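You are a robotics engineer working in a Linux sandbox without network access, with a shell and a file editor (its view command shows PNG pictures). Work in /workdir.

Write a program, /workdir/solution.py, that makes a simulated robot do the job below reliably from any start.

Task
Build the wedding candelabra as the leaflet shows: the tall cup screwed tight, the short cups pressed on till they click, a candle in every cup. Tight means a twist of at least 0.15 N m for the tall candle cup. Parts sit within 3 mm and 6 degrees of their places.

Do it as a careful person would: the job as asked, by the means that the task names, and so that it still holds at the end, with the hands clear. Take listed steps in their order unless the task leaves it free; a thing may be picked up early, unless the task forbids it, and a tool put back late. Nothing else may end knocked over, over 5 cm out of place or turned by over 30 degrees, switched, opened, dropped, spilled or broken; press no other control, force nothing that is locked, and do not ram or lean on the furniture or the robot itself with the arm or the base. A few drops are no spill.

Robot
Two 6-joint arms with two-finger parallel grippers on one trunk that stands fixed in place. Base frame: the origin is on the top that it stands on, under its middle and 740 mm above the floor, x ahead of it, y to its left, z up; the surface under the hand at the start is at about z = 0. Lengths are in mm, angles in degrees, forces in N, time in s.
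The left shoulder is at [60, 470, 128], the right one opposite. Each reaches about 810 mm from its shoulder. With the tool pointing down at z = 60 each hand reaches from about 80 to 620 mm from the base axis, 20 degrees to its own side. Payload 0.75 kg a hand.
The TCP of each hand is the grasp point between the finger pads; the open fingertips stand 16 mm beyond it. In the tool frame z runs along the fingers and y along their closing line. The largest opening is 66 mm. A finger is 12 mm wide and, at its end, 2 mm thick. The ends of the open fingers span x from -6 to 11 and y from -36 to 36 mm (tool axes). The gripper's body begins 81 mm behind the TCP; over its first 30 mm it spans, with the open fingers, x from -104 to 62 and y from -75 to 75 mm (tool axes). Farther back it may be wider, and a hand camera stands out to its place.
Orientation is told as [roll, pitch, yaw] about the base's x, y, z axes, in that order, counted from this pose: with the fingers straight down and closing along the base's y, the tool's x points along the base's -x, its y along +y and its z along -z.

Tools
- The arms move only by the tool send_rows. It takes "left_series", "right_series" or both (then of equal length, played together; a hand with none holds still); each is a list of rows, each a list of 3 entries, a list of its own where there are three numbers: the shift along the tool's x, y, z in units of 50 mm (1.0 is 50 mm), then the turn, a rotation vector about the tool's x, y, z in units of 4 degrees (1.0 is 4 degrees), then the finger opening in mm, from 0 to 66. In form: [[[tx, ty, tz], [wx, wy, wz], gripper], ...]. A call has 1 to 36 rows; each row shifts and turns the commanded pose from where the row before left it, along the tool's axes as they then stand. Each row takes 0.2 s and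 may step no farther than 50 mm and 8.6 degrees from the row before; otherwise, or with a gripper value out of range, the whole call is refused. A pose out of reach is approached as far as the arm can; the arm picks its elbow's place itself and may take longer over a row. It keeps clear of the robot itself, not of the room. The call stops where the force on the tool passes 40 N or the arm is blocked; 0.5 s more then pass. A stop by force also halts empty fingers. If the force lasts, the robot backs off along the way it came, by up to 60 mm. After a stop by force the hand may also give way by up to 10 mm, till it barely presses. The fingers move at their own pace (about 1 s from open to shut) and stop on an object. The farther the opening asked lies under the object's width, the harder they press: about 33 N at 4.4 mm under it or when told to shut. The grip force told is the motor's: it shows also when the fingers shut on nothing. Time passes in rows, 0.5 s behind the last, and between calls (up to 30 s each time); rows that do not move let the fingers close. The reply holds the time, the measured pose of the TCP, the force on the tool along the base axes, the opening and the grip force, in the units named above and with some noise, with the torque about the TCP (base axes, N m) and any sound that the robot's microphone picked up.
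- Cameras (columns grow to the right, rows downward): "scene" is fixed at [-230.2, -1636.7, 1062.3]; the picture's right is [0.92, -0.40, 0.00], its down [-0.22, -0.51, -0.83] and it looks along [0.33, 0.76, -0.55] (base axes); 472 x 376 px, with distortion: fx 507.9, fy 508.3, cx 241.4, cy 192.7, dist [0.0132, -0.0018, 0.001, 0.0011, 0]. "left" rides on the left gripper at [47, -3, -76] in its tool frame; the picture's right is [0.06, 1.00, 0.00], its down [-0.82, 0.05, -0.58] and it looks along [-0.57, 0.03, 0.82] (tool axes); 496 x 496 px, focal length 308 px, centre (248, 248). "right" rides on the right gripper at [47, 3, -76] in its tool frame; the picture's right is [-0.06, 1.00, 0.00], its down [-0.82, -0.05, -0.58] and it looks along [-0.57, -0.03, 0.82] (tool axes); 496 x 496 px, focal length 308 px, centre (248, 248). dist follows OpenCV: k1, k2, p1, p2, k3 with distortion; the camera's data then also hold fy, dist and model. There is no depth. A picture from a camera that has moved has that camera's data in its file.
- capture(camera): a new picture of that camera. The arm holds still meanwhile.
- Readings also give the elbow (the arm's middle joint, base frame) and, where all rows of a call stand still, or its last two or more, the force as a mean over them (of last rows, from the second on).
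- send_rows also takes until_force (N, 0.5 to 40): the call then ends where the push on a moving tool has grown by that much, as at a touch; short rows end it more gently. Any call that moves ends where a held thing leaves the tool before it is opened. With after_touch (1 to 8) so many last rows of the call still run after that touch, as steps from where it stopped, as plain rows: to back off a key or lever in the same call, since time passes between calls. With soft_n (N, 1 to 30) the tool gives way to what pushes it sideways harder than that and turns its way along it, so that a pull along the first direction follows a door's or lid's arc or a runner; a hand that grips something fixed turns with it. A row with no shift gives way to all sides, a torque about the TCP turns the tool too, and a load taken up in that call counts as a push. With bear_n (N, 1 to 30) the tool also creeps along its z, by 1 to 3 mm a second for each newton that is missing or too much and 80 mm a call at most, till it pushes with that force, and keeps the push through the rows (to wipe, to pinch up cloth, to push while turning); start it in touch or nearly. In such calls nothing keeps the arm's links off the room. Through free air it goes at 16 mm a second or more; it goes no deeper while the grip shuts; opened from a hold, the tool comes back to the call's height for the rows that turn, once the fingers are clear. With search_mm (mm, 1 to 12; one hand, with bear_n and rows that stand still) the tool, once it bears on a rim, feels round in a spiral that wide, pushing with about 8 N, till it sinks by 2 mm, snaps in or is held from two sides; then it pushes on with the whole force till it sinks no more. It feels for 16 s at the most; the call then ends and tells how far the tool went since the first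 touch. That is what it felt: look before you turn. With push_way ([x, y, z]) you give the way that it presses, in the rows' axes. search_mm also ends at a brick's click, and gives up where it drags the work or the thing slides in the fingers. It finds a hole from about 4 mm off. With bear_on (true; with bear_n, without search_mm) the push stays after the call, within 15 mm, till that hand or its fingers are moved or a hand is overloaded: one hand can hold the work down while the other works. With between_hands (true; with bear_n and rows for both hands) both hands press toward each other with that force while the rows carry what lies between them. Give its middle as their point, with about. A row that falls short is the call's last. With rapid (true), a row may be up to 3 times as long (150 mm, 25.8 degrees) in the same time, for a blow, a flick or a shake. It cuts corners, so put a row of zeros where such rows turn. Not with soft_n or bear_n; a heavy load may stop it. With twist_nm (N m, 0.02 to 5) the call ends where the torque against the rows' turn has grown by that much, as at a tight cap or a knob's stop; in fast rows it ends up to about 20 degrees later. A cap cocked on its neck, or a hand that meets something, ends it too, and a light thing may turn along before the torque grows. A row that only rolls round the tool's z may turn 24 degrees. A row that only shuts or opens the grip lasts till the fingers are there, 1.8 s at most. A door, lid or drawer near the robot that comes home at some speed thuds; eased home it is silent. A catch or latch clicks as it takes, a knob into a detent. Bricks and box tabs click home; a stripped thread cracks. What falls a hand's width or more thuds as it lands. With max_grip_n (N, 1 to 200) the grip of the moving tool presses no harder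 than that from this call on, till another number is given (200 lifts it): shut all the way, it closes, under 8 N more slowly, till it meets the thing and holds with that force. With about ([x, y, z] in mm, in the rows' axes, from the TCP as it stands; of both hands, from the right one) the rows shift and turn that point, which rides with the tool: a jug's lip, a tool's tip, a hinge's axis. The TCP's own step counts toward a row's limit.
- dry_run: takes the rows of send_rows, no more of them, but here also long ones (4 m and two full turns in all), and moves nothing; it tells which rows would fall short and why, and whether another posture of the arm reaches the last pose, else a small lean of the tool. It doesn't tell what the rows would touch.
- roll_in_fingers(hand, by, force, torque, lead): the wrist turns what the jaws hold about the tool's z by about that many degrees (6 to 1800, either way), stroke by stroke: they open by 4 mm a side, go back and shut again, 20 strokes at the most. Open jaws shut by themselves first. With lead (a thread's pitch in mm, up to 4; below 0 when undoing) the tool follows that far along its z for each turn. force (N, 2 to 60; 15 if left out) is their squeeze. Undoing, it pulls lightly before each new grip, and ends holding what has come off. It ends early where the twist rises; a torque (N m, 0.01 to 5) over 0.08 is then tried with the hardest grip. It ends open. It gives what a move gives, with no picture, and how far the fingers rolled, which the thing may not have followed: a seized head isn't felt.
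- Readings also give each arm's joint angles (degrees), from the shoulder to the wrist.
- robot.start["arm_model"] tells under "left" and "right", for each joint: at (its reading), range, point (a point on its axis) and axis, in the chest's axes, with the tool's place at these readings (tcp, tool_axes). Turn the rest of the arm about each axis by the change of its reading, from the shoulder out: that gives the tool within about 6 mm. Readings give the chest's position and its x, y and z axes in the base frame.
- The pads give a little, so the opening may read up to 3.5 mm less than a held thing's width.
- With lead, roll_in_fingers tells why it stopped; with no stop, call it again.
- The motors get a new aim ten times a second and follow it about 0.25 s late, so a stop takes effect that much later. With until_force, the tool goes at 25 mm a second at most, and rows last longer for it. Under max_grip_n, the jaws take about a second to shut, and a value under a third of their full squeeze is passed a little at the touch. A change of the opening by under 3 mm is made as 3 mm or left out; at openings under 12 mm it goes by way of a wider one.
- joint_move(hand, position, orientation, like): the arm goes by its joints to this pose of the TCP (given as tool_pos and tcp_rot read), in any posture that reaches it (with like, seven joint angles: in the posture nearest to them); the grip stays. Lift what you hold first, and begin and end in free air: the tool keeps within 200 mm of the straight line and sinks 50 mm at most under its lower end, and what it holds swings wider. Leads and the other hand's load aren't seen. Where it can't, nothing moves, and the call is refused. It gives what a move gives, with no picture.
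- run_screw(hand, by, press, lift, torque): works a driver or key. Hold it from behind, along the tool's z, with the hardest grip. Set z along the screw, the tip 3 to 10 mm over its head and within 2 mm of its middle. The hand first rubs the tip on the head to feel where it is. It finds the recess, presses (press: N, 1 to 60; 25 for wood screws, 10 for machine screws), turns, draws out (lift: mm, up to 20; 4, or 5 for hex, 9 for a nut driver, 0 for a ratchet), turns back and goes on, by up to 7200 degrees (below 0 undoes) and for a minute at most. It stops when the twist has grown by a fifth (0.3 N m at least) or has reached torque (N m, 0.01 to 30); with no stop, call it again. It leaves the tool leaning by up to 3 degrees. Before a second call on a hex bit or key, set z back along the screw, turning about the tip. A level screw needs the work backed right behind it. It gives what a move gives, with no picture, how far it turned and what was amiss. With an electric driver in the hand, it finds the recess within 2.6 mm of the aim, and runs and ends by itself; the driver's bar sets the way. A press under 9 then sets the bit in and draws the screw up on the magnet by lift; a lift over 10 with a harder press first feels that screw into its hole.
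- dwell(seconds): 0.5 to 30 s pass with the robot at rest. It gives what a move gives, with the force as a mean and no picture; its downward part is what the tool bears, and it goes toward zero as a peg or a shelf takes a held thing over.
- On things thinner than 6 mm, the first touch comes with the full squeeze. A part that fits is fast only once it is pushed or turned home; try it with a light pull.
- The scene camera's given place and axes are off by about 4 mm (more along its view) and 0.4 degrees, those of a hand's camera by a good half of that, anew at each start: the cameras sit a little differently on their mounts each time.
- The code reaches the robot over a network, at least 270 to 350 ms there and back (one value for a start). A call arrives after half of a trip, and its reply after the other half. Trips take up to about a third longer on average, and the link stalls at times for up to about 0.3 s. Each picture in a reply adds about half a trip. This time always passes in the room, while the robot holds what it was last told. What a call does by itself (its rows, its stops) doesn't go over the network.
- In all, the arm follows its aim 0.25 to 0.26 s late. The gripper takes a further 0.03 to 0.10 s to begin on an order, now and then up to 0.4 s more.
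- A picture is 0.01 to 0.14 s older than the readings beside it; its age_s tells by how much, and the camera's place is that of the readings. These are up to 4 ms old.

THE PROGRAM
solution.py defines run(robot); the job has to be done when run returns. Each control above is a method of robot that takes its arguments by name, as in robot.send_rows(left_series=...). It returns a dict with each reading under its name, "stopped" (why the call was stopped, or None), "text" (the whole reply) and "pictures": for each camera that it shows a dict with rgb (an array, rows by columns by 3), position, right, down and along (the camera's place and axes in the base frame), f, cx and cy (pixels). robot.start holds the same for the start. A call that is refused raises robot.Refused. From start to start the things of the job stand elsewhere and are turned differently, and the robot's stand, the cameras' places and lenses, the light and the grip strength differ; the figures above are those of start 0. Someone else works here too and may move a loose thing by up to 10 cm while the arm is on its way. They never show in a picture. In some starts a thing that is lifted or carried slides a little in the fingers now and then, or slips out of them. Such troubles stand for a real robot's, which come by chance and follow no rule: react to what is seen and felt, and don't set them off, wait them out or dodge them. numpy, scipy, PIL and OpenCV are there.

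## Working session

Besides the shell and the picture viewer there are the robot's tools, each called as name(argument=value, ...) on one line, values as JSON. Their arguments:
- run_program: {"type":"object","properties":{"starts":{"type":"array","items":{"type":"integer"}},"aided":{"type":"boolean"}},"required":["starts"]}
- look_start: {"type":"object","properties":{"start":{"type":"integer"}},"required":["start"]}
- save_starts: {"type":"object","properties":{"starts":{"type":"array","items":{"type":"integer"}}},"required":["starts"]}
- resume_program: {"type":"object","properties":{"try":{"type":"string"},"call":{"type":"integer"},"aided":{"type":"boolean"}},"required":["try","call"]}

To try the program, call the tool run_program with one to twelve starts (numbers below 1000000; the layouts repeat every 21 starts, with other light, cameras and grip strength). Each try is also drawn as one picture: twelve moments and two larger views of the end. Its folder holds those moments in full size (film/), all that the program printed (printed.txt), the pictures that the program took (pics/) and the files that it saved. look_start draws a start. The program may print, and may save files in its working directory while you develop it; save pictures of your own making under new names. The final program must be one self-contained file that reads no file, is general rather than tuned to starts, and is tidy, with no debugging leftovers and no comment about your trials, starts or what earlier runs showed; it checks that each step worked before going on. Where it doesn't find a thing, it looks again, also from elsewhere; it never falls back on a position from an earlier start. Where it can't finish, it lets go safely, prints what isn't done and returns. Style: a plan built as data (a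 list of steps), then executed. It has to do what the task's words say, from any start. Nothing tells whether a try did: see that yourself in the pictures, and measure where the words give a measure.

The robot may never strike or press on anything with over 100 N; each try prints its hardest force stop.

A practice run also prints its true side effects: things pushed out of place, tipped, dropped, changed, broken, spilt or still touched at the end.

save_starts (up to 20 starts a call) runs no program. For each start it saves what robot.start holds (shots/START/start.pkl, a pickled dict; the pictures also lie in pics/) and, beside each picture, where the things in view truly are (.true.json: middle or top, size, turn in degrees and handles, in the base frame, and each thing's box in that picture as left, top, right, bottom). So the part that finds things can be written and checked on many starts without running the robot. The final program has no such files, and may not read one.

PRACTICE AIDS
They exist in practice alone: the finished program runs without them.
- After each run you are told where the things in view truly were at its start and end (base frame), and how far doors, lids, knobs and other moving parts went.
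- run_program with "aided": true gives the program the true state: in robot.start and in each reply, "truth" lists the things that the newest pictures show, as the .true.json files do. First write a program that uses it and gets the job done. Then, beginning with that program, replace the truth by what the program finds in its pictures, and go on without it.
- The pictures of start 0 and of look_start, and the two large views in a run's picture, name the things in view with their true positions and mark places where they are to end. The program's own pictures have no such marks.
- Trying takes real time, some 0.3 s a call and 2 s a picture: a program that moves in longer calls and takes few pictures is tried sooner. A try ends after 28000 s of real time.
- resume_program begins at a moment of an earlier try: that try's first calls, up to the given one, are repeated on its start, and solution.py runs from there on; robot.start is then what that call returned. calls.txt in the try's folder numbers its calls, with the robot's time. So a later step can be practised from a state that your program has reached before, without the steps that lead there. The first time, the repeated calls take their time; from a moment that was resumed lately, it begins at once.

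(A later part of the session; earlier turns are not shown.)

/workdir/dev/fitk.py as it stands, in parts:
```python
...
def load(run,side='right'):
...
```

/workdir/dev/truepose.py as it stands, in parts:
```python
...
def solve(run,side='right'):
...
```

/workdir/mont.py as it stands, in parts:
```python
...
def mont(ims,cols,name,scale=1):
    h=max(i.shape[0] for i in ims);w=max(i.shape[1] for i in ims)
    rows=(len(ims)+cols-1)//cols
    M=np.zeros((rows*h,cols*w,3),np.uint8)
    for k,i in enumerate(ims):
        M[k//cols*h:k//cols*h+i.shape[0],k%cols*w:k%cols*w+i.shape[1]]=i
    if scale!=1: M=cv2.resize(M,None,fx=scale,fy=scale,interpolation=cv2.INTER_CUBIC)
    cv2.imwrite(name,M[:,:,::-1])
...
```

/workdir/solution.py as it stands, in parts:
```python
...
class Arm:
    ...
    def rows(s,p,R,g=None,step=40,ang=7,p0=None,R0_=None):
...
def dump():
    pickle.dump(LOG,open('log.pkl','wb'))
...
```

View /workdir/view/scene0.png

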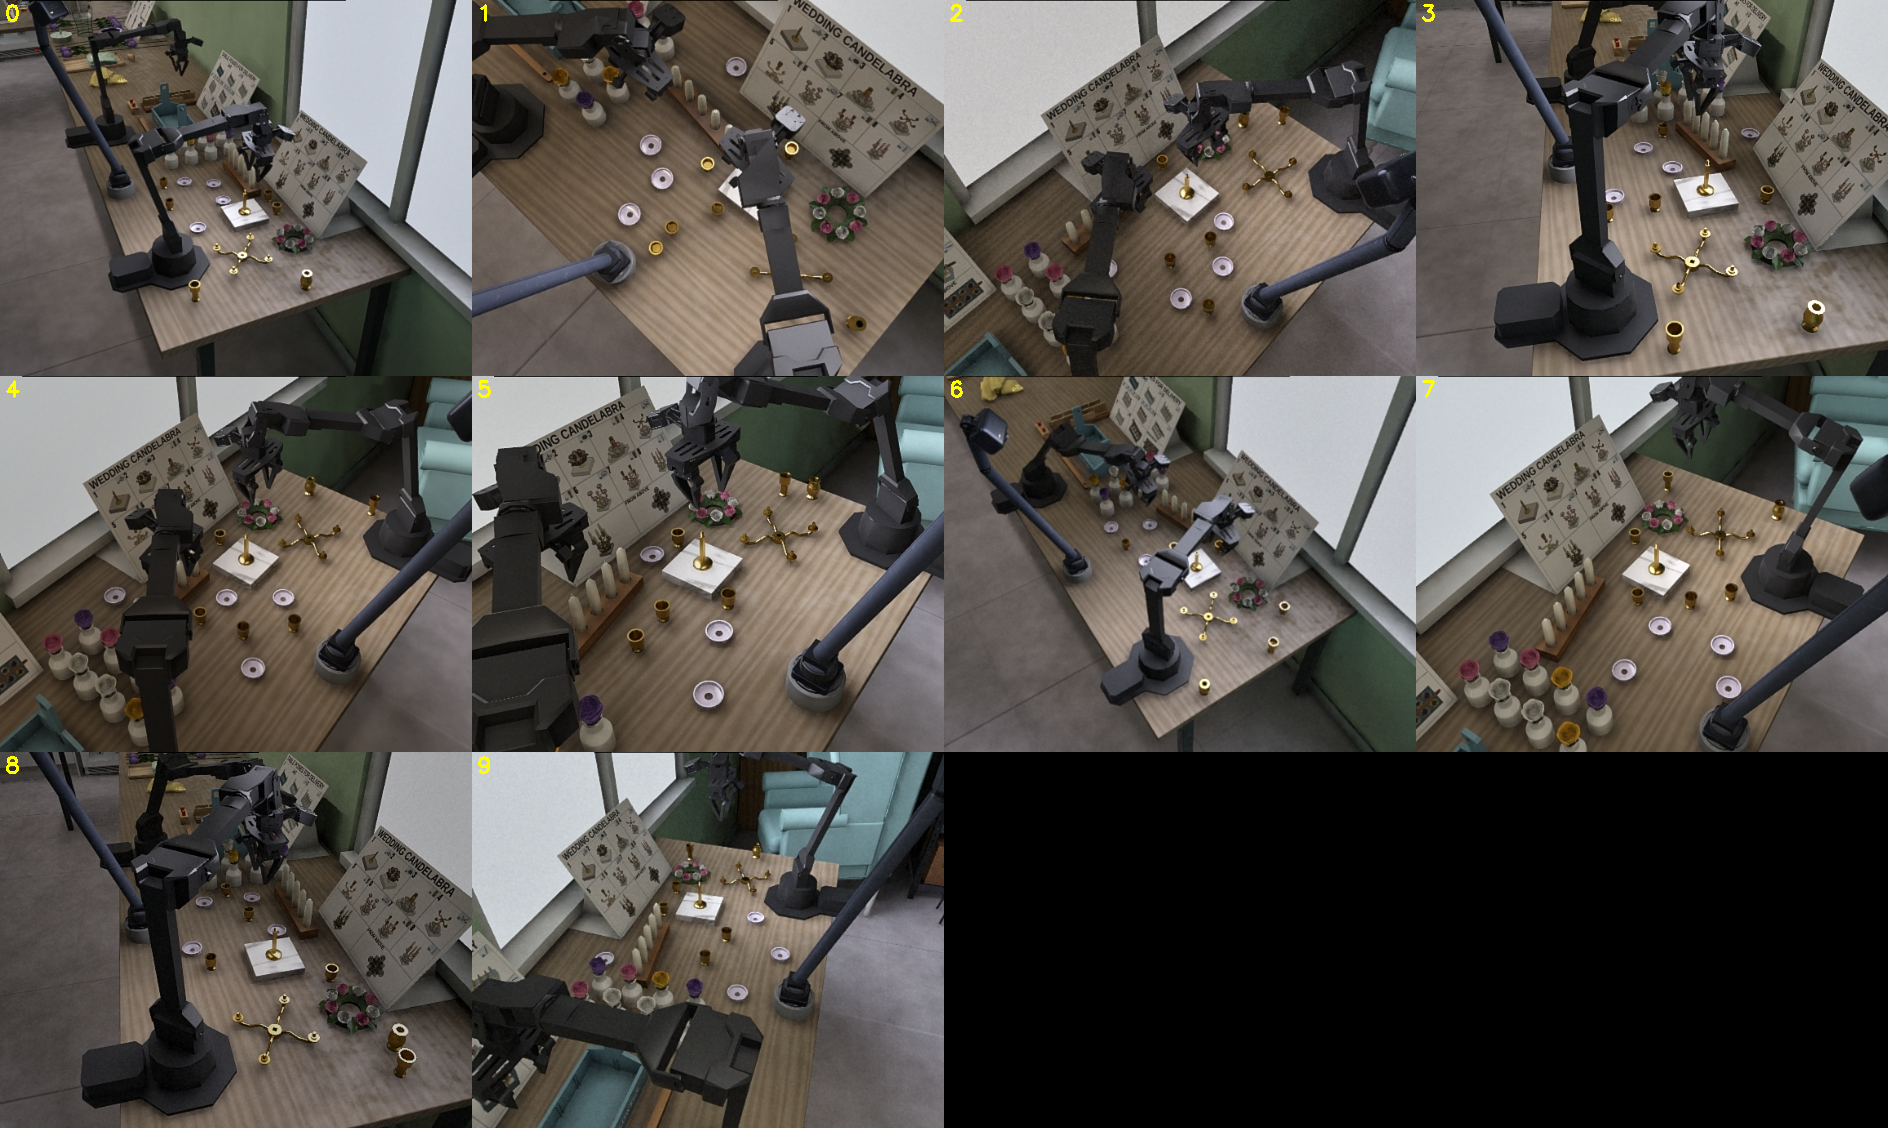

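View /workdir/view/leaf.png

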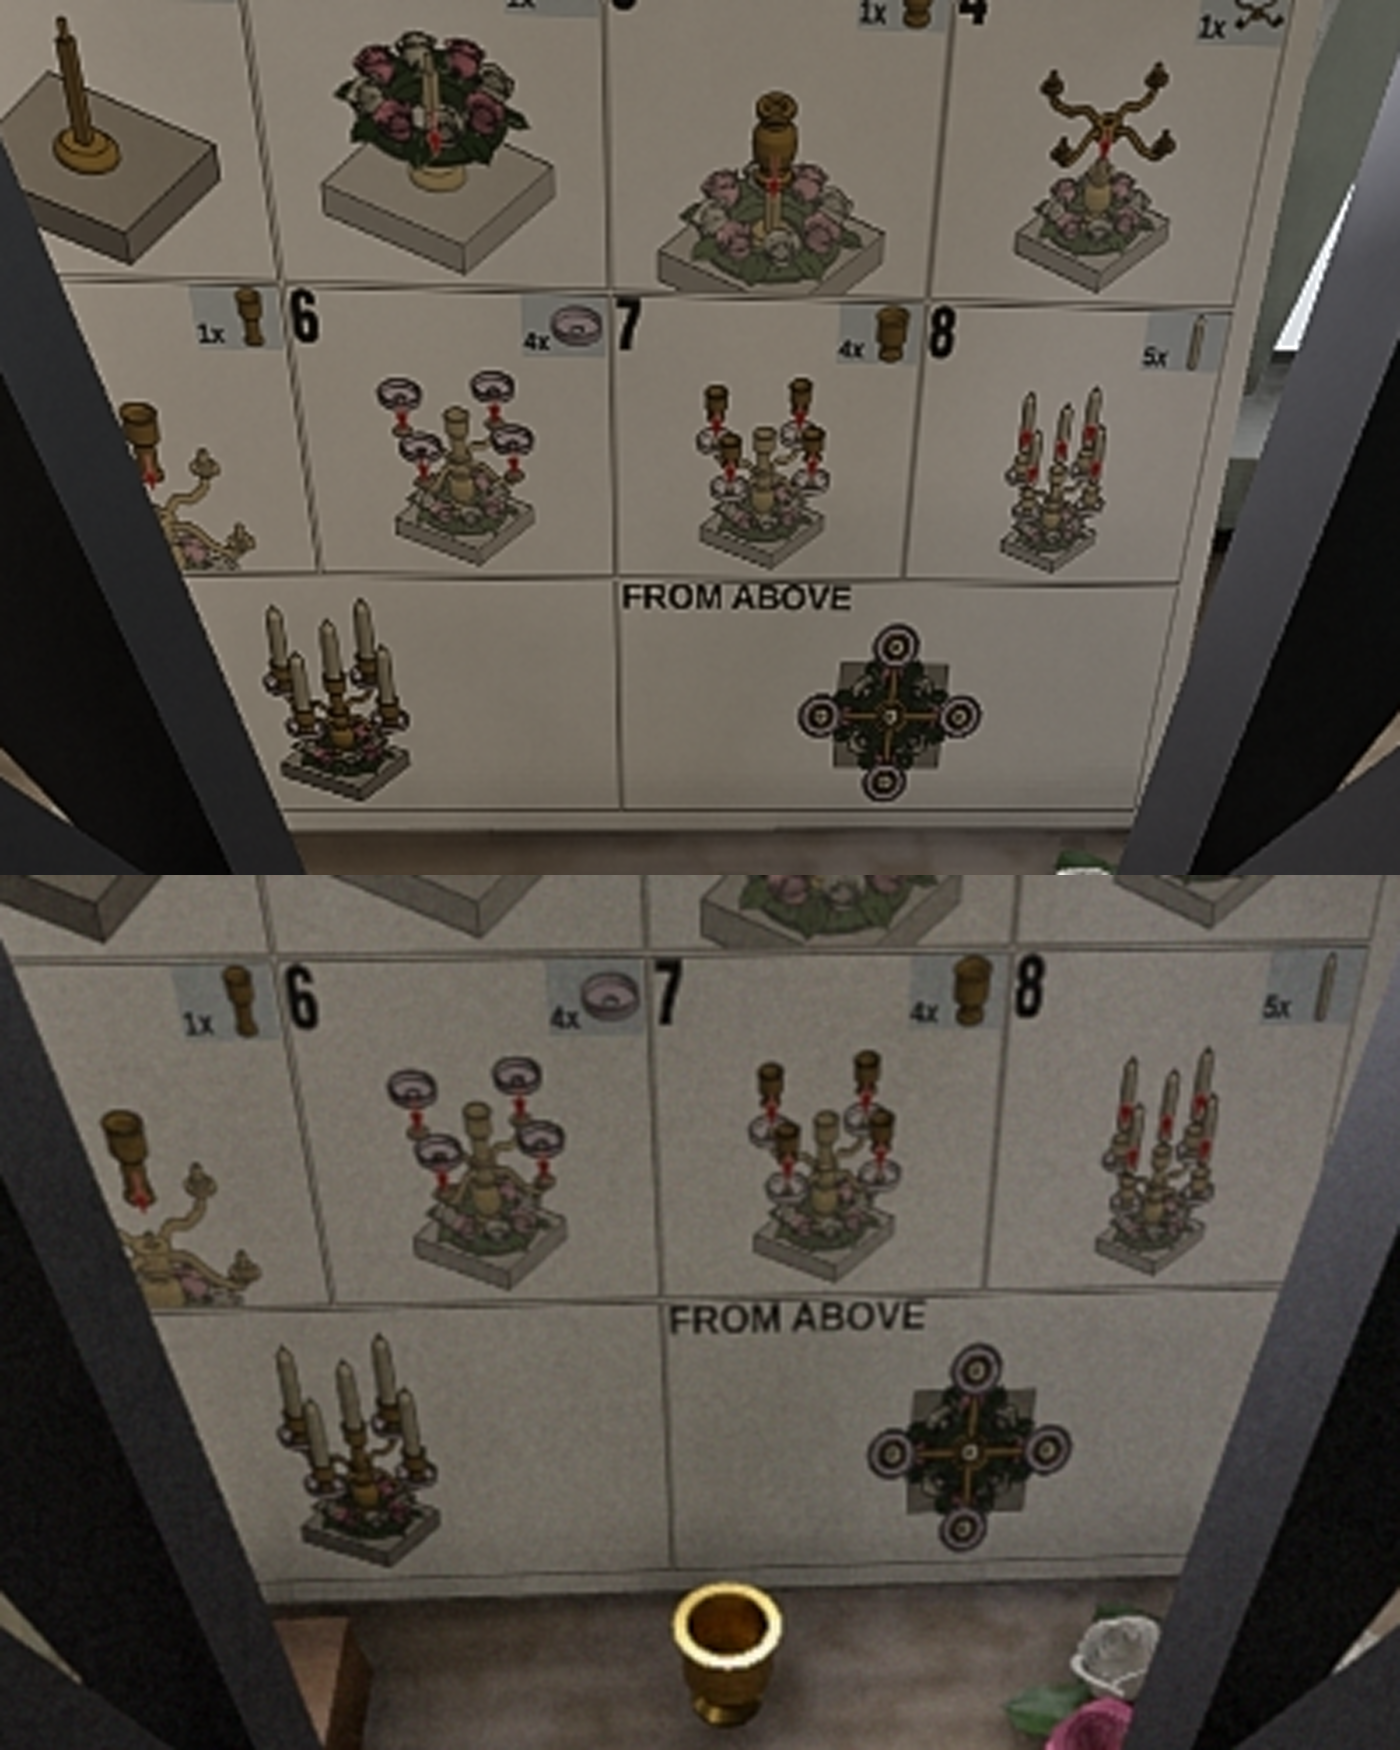

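```bash
cd /workdir; cat > dev/lay.py <<'E'
import json,glob
for s in range(20):
    T={}
    for f in glob.glob(f'shots/{s}/pics/*.true.json'):
        for t in json.load(open(f))['things']: T[(t['name'],tuple(t['centre']))]=t
    o={}
    for (n,c),t in T.items(): o.setdefault(n.split()[-1] if 'cup' not in n else n.split()[0],[]).append((int(c[0]),int(c[1]))+((int(t['yaw']),) if n in('marble plinth','rose ring','candelabra crosspiece') else ()))
    c=sorted(o['candle'],key=lambda p:p[1]);o['candle']=[c[0],c[-1]]
    print(s,' '.join(k[:4]+str(o[k]).replace(' ','')[1:-1] for k in sorted(o)))
E
python3 dev/lay.py
```

```text
0 cand(445,-205),(445,-5) colu(386,-714) cros(266,-525,-42) dish(326,-215),(236,-39),(335,-96),(187,-331) plin(360,-330,-90) ring(455,-515,-90) shor(136,-176),(483,-268) tall(72,-632)
1 cand(408,5),(432,204) colu(280,-503) cros(264,-326,-52) dish(227,62),(108,58),(579,132),(270,145) plin(368,-121,-86) ring(455,-315,-90) shor(327,0),(260,-94) tall(488,-128)
2 cand(476,-3),(475,197) colu(420,-439) cros(234,-333,-14) dish(143,-21),(162,118),(230,-125),(358,191) plin(361,-117,-91) ring(447,-305,-90) shor(215,-53),(489,-147) tall(338,-531)
3 cand(421,-38),(365,154) colu(441,-568) cros(256,-388,-32) dish(112,-135),(217,73),(281,-37),(548,99) plin(339,-169,-85) ring(455,-365,-90) shor(91,-210),(486,-206) tall(180,-574)
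4 cand(431,-3),(425,197) colu(397,-509) cros(276,-319,-33) dish(324,-1),(209,-90),(558,169),(144,127) plin(360,-130,-90) ring(455,-315,-90) shor(136,-29),(474,-158) tall(193,-541)
5 cand(442,18),(409,215) colu(285,-523) cros(264,-318,-40) dish(140,128),(209,1),(574,180),(465,-91) plin(343,-123,-86) ring(455,-315,-90) shor(446,-163),(238,-72) tall(352,-488)
6 cand(476,-110),(425,83) colu(123,-624) cros(282,-418,-47) dish(200,119),(231,-94),(332,50) plin(360,-230,-90) ring(455,-415,-90) shor(511,-535),(203,4),(341,-111) tall(384,-628)
7 cand(468,-182),(433,15) colu(175,-707) cros(278,-538,-64) dish(255,-171),(258,-24),(102,-201),(41,-109) plin(354,-316,-93) ring(455,-515,-90) shor(154,-349),(227,-272) tall(521,-651)
8 cand(457,-114),(457,86) colu(502,-529) cros(264,-437,-32) dish(127,-114),(195,105),(376,-93),(350,94) plin(330,-211,-90) ring(455,-415,-90) shor(314,-8),(165,-193) tall(480,-590)
9 cand(439,-166),(414,32) colu(254,-725) cros(253,-533,-58) dish(63,-176),(146,6),(169,-325),(543,-7) plin(356,-319,-87) ring(455,-515,-90) shor(465,-269),(234,-203) tall(500,-634)
10 cand(486,-5),(465,194) colu(497,-457) cros(229,-359,3) dish(227,-69),(148,57),(242,100) plin(353,-136,-90) ring(431,-338,179) shor(202,-180),(472,-133),(381,-29) tall(269,-527)
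11 cand(460,-11),(417,184) colu(224,-415) cros(212,-235,-79) dish(144,20),(155,122),(235,122),(319,213) plin(409,-133,-92) ring(429,-298,94) shor(291,-84),(88,-58) tall(342,-442)
12 cand(445,-5),(445,195) colu(309,-503) cros(273,-319,-47) dish(264,105),(131,-7),(552,168),(292,217) plin(334,-128,-92) ring(455,-315,-90) shor(218,-35),(302,18) tall(496,-448)
13 cand(451,-5),(484,192) colu(250,-21) cros(283,-317,-42) dish(239,61),(240,200),(352,101),(479,-99) plin(360,-130,-90) ring(455,-315,-90) shor(330,-17),(380,-20),(483,-199)
14 cand(421,-11),(444,188) colu(289,-522) cros(265,-317,-41) dish(133,-41),(87,76),(297,83),(225,196) plin(369,-125,-90) ring(455,-315,-90) shor(239,-36),(246,-139) tall(347,-508)
15 cand(445,-5),(445,195) colu(440,-437) cros(266,-325,-43) dish(199,142),(159,-3),(178,-102),(554,162) plin(353,-116,-88) ring(455,-315,-90) shor(292,34),(477,-176) tall(379,-501)
16 cand(418,22),(345,208) colu(467,-529) cros(263,-304,-20) dish(158,-77),(139,222),(581,176),(252,50) plin(349,-121,-86) ring(455,-315,-90) shor(232,-139),(484,-134) tall(258,-497)
17 cand(432,-5),(417,195) colu(191,-476) cros(235,-310,-71) dish(239,64),(56,152),(317,4),(336,104) plin(378,-120,-87) ring(445,-312,-91) shor(131,4),(254,-82) tall(325,-518)
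18 cand(361,1),(385,199) colu(444,-490) cros(105,-251,-102) dish(222,92),(33,155),(484,158),(193,189) plin(325,-140,-98) ring(345,-340,-88) shor(102,-77),(261,-13) tall(433,-119)
19 cand(463,-182),(449,18) colu(504,-659) cros(258,-537,-52) dish(79,-126),(186,-178),(375,-183),(361,0) plin(359,-322,-91) ring(455,-515,-90) shor(224,-266),(462,-274) tall(178,-731)
```

```bash
cd /workdir; cat > dev/m1.py <<'E'
import pickle,sys
sys.path.insert(0,'.')
from mont import mont
L=pickle.load(open('runs/006_start4/log.pkl','rb'))
print(len(L),[l[0] for l in L])
ims=[l[2]['pictures'][l[1]]['rgb'] for l in L]
mont(ims[::max(1,len(ims)//20)][:20],5,'view/a.png',.75)
E
cat mont.py; python3 dev/m1.py
```

```text
import pickle,sys,numpy as np,cv2
def mont(ims,cols,name,scale=1):
    h=max(i.shape[0] for i in ims);w=max(i.shape[1] for i in ims)
    rows=(len(ims)+cols-1)//cols
    M=np.zeros((rows*h,cols*w,3),np.uint8)
    for k,i in enumerate(ims):
        M[k//cols*h:k//cols*h+i.shape[0],k%cols*w:k%cols*w+i.shape[1]]=i
    if scale!=1: M=cv2.resize(M,None,fx=scale,fy=scale,interpolation=cv2.INTER_CUBIC)
    cv2.imwrite(name,M[:,:,::-1])
if __name__=='__main__':
    for cam in ['scene','right']:
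      for part in range(2):
        ims=[]
        for s in range(part*10,part*10+10):
            d=pickle.load(open(f'shots/{s}/start.pkl','rb'))
            im=d['pictures'][cam]['rgb'].copy()
            cv2.putText(im,str(s),(5,20),0,0.7,(255,255,0),2)
            ims.append(im)
        mont(ims,4,f'view/{cam}{part}.png')
43 ['post', 'post', 'post', 'ring', 'ring', 'cross', 'cross', 'cross', 'cross', 'cross', 'col', 'col', 'tall', 'dish', 'dish', 'short', 'short', 'candle', 'candle', 'col open', 'col shut', 'col held', 'col side', 'col side2', 'col bottom', 'tall open', 'tall shut', 'tall held', 'tall side', 'tall side2', 'tall bottom', 'short open', 'short shut', 'short held', 'short side', 'short side2', 'short bottom', 'dish open', 'dish shut', 'dish held', 'dish side', 'dish side2', 'dish bottom']
```

View /workdir/view/a.png

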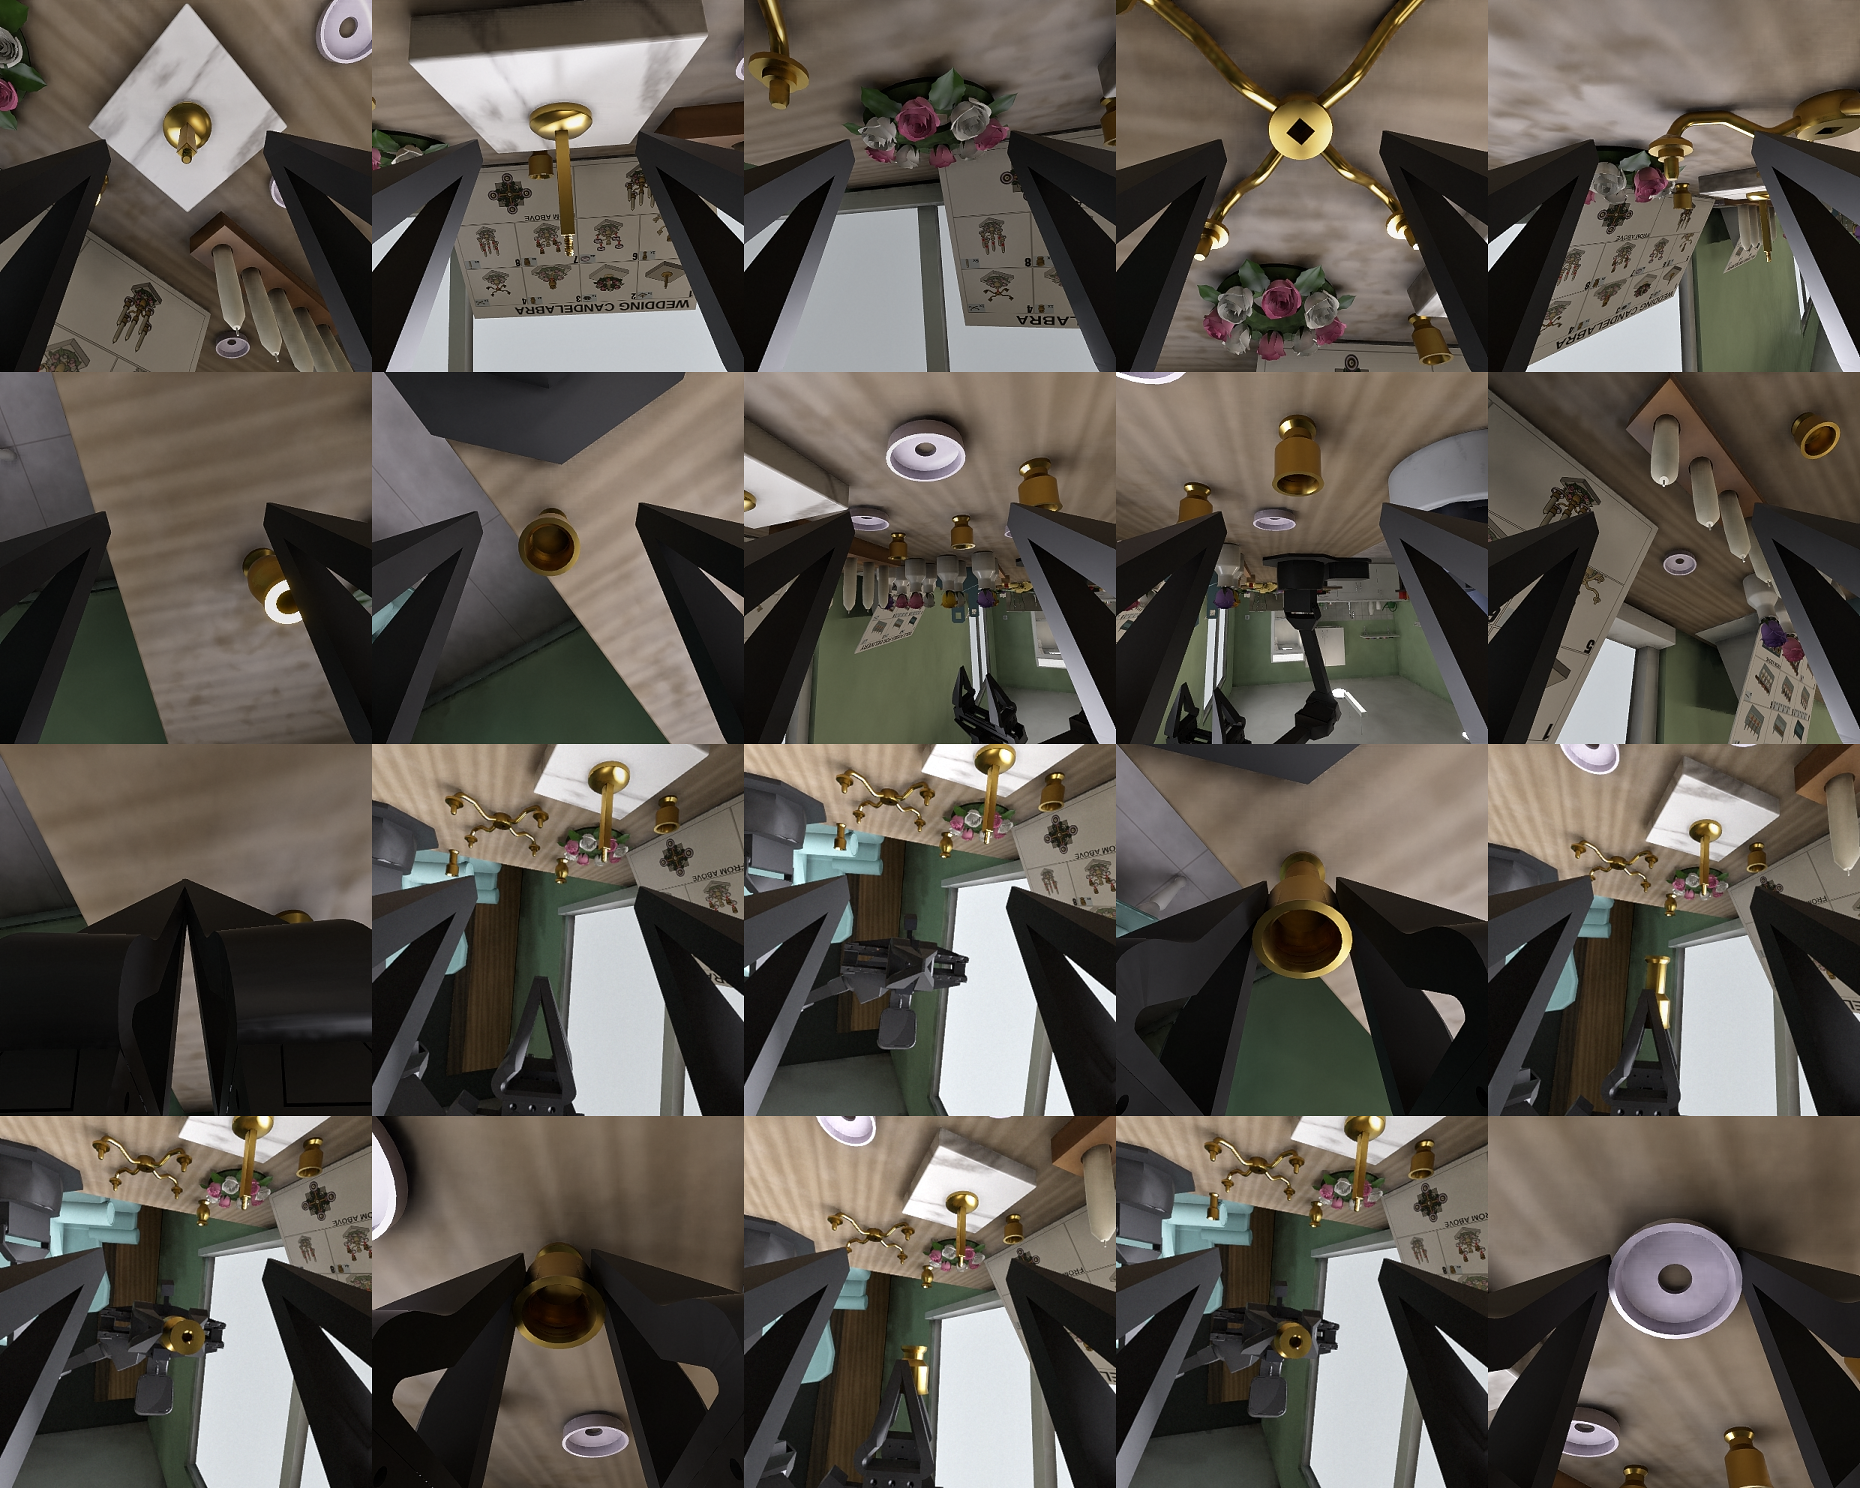

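```bash
mkdir -p /workdir/src && cd /workdir
cat > build.py <<'E'
import glob,sys
s='\n\n'.join(open(f).read().rstrip()+'\n' for f in sorted(glob.glob('/workdir/src/*.py')))
for t in sys.argv[1:]: s+='\n\n'+open(f'/workdir/dev/{t}.py').read()
open('/workdir/solution.py','w').write(s);compile(s,'solution.py','exec');print(s.count('\n'),'lines')
E
cat > src/10_geometry.py <<'E'
"""Builds the wedding candelabra as its leaflet shows.

Each arm first calibrates itself against the plinth and the drip dishes. The parts are then found in the hand
cameras' pictures and measured by fitting their known shapes to the edges seen: on the table, in the fingers,
and in their places. Lengths are in mm, angles in degrees (joint angles in radians), poses are 4x4 matrices.
"""
from dataclasses import dataclass, field
from itertools import combinations, product

import cv2
import numpy as np
from scipy import ndimage
from scipy.spatial.transform import Rotation


class Trouble(Exception):
    """A step did not work; the message says what was seen or felt."""


# ---------------------------------------------------------------- poses and kinematics

def shift(x=0.0, y=0.0, z=0.0):
    x, y, z = np.broadcast_arrays(x, y, z)
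    pose = np.tile(np.eye(4), x.shape + (1, 1))
    pose[..., :3, 3] = np.stack([x, y, z], -1)
    return pose


def turn(axis, degrees):
    angle = np.radians(degrees)
    i, j = {"x": (1, 2), "y": (2, 0), "z": (0, 1)}[axis]
    pose = np.tile(np.eye(4), np.shape(angle) + (1, 1))
    pose[..., i, i] = pose[..., j, j] = np.cos(angle)
    pose[..., j, i] = np.sin(angle)
    pose[..., i, j] = -np.sin(angle)
    return pose


def twist(values):
    """The pose given by a shift (three numbers) and a rotation vector (three more)."""
    pose = shift(*values[:3])
    pose[:3, :3] = Rotation.from_rotvec(values[3:], degrees=True).as_matrix()
    return pose


def untwist(pose):
    return np.r_[pose[:3, 3], Rotation.from_matrix(pose[:3, :3]).as_rotvec(degrees=True)]


def apply(pose, points):
    return np.asarray(points, float) @ pose[:3, :3].T + pose[:3, 3]


def norm(vectors):
    return np.linalg.norm(vectors, axis=-1)


def wrap(degrees, period=360.0):
    return (degrees + period / 2) % period - period / 2


def yaw_of(pose):
    return np.degrees(np.arctan2(pose[1, 0], pose[0, 0]))


def lean_of(pose):
    return np.degrees(np.arccos(np.clip(pose[2, 2], -1, 1)))


def between(start, end, share):
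    """The pose a share of the way from start to end, along a straight line."""
    return start @ twist(share * untwist(inv(start) @ end))


def tool_axes(azimuth, tilt=0.0):
    """Fingers down, camera looking along the azimuth, fingertips tilted forward."""
    return turn("z", azimuth) @ turn("y", 180.0 - np.asarray(tilt))


inv = np.linalg.inv
SHOULDER = {"right": np.array([60.0, -470.0, 128.0]), "left": np.array([60.0, 470.0, 128.0])}
UPPER_ARM, ELBOW_OFFSET, FOREARM, HAND = 300.0, 60.0, 300.0, 199.7
JOINT_MIN = np.radians([-170, -95, 28, -120, 14, -165])
JOINT_MAX = np.radians([170, 66, 170, 120, 122, 165])


def forward(side, joints):
    q = np.moveaxis(np.degrees(joints), -1, 0)
    return (shift(*SHOULDER[side]) @ turn("z", q[0]) @ turn("y", q[1]) @ shift(ELBOW_OFFSET, 0, UPPER_ARM)
            @ turn("y", q[2]) @ shift(z=FOREARM) @ turn("z", q[3]) @ turn("y", q[4]) @ turn("z", q[5])
            @ shift(z=HAND))


def inverse(side, pose):
    """Joint angles with the elbow up; for a pose out of reach, those of the stretched arm."""
    wrist = pose[..., :3, 3] - HAND * pose[..., :3, 2] - SHOULDER[side]
    upper, skew = np.hypot(UPPER_ARM, ELBOW_OFFSET), np.arctan2(ELBOW_OFFSET, UPPER_ARM)
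    bend = np.arccos(np.clip((norm(wrist) ** 2 - upper ** 2 - FOREARM ** 2) / (2 * upper * FOREARM), -1, 1))
    waist = np.arctan2(wrist[..., 1], wrist[..., 0])
    shoulder = (np.arctan2(norm(wrist[..., :2]), wrist[..., 2]) - skew
                - np.arctan2(FOREARM * np.sin(bend), upper + FOREARM * np.cos(bend)))
    m = turn("y", -np.degrees(shoulder + bend + skew)) @ turn("z", -np.degrees(waist)) @ pose
    return np.stack([waist, shoulder, bend + skew, np.arctan2(m[..., 1, 2], m[..., 0, 2]),
                     np.arccos(np.clip(m[..., 2, 2], -1, 1)), np.arctan2(m[..., 2, 1], -m[..., 2, 0])], -1)


def least_squares(residuals, start, spread, noise, rounds=4, expected=None):
    """Robust Gauss-Newton; each unknown is held to its expected value by its spread."""
    x = np.array(start, float)
    expected = np.zeros(len(x)) if expected is None else expected
    for _ in range(rounds):
        r = residuals(x)
        jacobian = np.array([residuals(x + step) - r for step in 1e-3 * np.eye(len(x))]).T / 1e-3
        weight = 0.1 / (noise ** 2 + r ** 2)
        normal = jacobian.T @ (jacobian * weight[:, None]) + np.diag(spread ** -2.0)
        x -= np.linalg.solve(normal, jacobian.T @ (weight * r) + (x - expected) / spread ** 2)
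    return x
E
cat > dev/tail_survey.py <<'E'
import pickle,time
def read_pose(r,side):
    T=shift(*r[side+'_tool_pos']);T[:3,:3]=Rotation.from_euler('xyz',r[side+'_tcp_rot'],degrees=True).as_matrix()
    return T@turn('y',180)
class A0:
    def __init__(s,robot,side): s.robot=robot;s.side=side;s.r=robot.start;s.cmd=read_pose(s.r,side)
    def go(s,T,still=1,**kw):
        d=untwist(inv(s.cmd)@T);n=int(np.ceil(max(norm(d[:3])/40,norm(d[3:])/7,1e-6)));rows=[];P=s.cmd
        for i in range(n):
            Q=between(s.cmd,T,(i+1)/n);e=untwist(inv(P)@Q);rows.append([(e[:3]/50).tolist(),(e[3:]/4).tolist(),66]);P=Q
        rows+=[[[0,0,0],[0,0,0],66]]*still
        while rows: s.r=s.robot.send_rows(**{s.side+'_series':rows[:36]},**kw);rows=rows[36:]
        s.cmd=T
        if s.r['stopped']: print(s.side,s.r['stopped'])
    def snap(s,tag): LOG.append((tag,s.side,s.robot.capture(camera=s.side)['pictures'][s.side],{k:v for k,v in s.r.items() if k not in('pictures','truth')}))
LOG=[]
def ok(side,T):
    q=inverse(side,T);return np.all((q>JOINT_MIN)&(q<JOINT_MAX))
def station(side,az,r,tilt,z=265): return shift(*SHOULDER[side][:2])@turn('z',az)@shift(r,0,z)@tool_axes(0,tilt)
def aim(side,P,yaw,tilt,d,roll=0):
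    az=np.degrees(np.arctan2(*(P-SHOULDER[side])[1::-1]))
    return shift(*P)@tool_axes(az+yaw,tilt)@turn('x',roll)@shift(-47+d*.23,0,76-d*.973)
def run(robot):
    A={s:A0(robot,s) for s in('right','left')};truth=robot.start['truth']
    P=np.r_[[t for t in truth if t['name']=='marble plinth'][0]['centre'][:2],22.]
    for side,st in(('right',[(-75,250,-20),(-25,250,-20),(25,250,-20),(70,250,-20),(75,400,-5),(50,420,-5),(25,420,-5),(0,400,-5),(-30,400,-5)]),('left',[(-30,300,-10),(-55,300,-15),(-78,300,-10),(-75,440,-5),(-55,440,-5),(-35,440,-5)])):
        a=A[side]
        for k in st:
            T=station(side,*k);a.go(T@shift(0,-20));a.snap('st');a.go(T@shift(0,20));a.snap('st2')
        views=[(0,0,270,0),(45,0,290,0),(80,10,270,0),(40,30,330,0),(0,35,380,0),(-40,30,330,0),(-80,10,270,0),(-45,-10,270,0),(0,-20,260,0),(0,5,300,20),(0,5,300,-20)] if side=='right' else [(0,35,430,0),(20,40,470,0),(-20,40,470,0),(0,48,580,0),(15,45,560,0),(-15,45,560,0)]
        for v in views:
            T=aim(side,P,*v)
            if ok(side,T) and T[2,3]>195: a.go(T);a.snap('orbit')
        if side=='left':
            D=max([t['centre'] for t in truth if t['name']=='drip dish'],key=lambda c:-norm(np.array(c[:2])-[220,200]));D=np.array(D,float)
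            for v in[(0,5,320,0),(60,10,320,0),(30,30,380,0),(-30,30,380,0),(-60,10,320,0),(0,10,330,20),(0,10,330,-20)]:
                T=aim(side,D,*v)
                if ok(side,T) and T[2,3]>215: a.go(T);a.snap('orbit2')
        a.go(station(side,-20 if side=='right' else 10,300,0,280))
    # servo experiments
    a=A['right'];S=[]
    def rec(tag,goal): S.append((tag,a.cmd.copy(),read_pose(a.r,'right'),goal,a.r['clock'],a.r['right_contact_force']))
    for k,(az,r,tilt) in enumerate([(30,450,0),(10,350,20)]):
        G=station('right',az,r,tilt,230);a.go(shift(z=40)@G);a.go(G,0);rec('arrive',G)
        for i in range(10):
            e=untwist(inv(read_pose(a.r,'right'))@G);a.go(a.cmd@twist(e),0);rec('servo',G)
        for i in range(3): a.r=robot.dwell(seconds=1);rec('dwell',G)
        for i in range(10):
            G=shift(z=-3)@G;e=untwist(inv(read_pose(a.r,'right'))@G);a.go(a.cmd@twist(e),0);rec('down',G)
    pickle.dump(dict(log=LOG,start=robot.start,servo=S),open('log.pkl','wb'))
E
python3 build.py tail_survey; python3 -c "
exec(open('solution.py').read())
print(tool_axes(0,20).round(2)); q=inverse('right',station('right',20,400,10)@turn('z',30)@turn('x',10));print(np.degrees(q), abs(forward('right',q)-station('right',20,400,10)@turn('z',30)@turn('x',10)).max())
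for k in [(-75,250,-20),(50,420,-5),(-75,440,-5)]: print(np.degrees(inverse('right',station('right',*k))).round())
"
```

```text
169 lines
[[-0.94  0.    0.34  0.  ]
 [ 0.    1.    0.    0.  ]
 [-0.34  0.   -0.94  0.  ]
 [ 0.    0.    0.    1.  ]]
[24.48435708  5.17663203 77.09821704 -9.02627633 93.41548866 34.36247604] 5.684341886080802e-14
[-75.  -8.  94.   0. 114.  -0.]
[ 50.  17.  60.  -0. 108.  -0.]
[-75.  22.  52.   0. 111.   0.]
```

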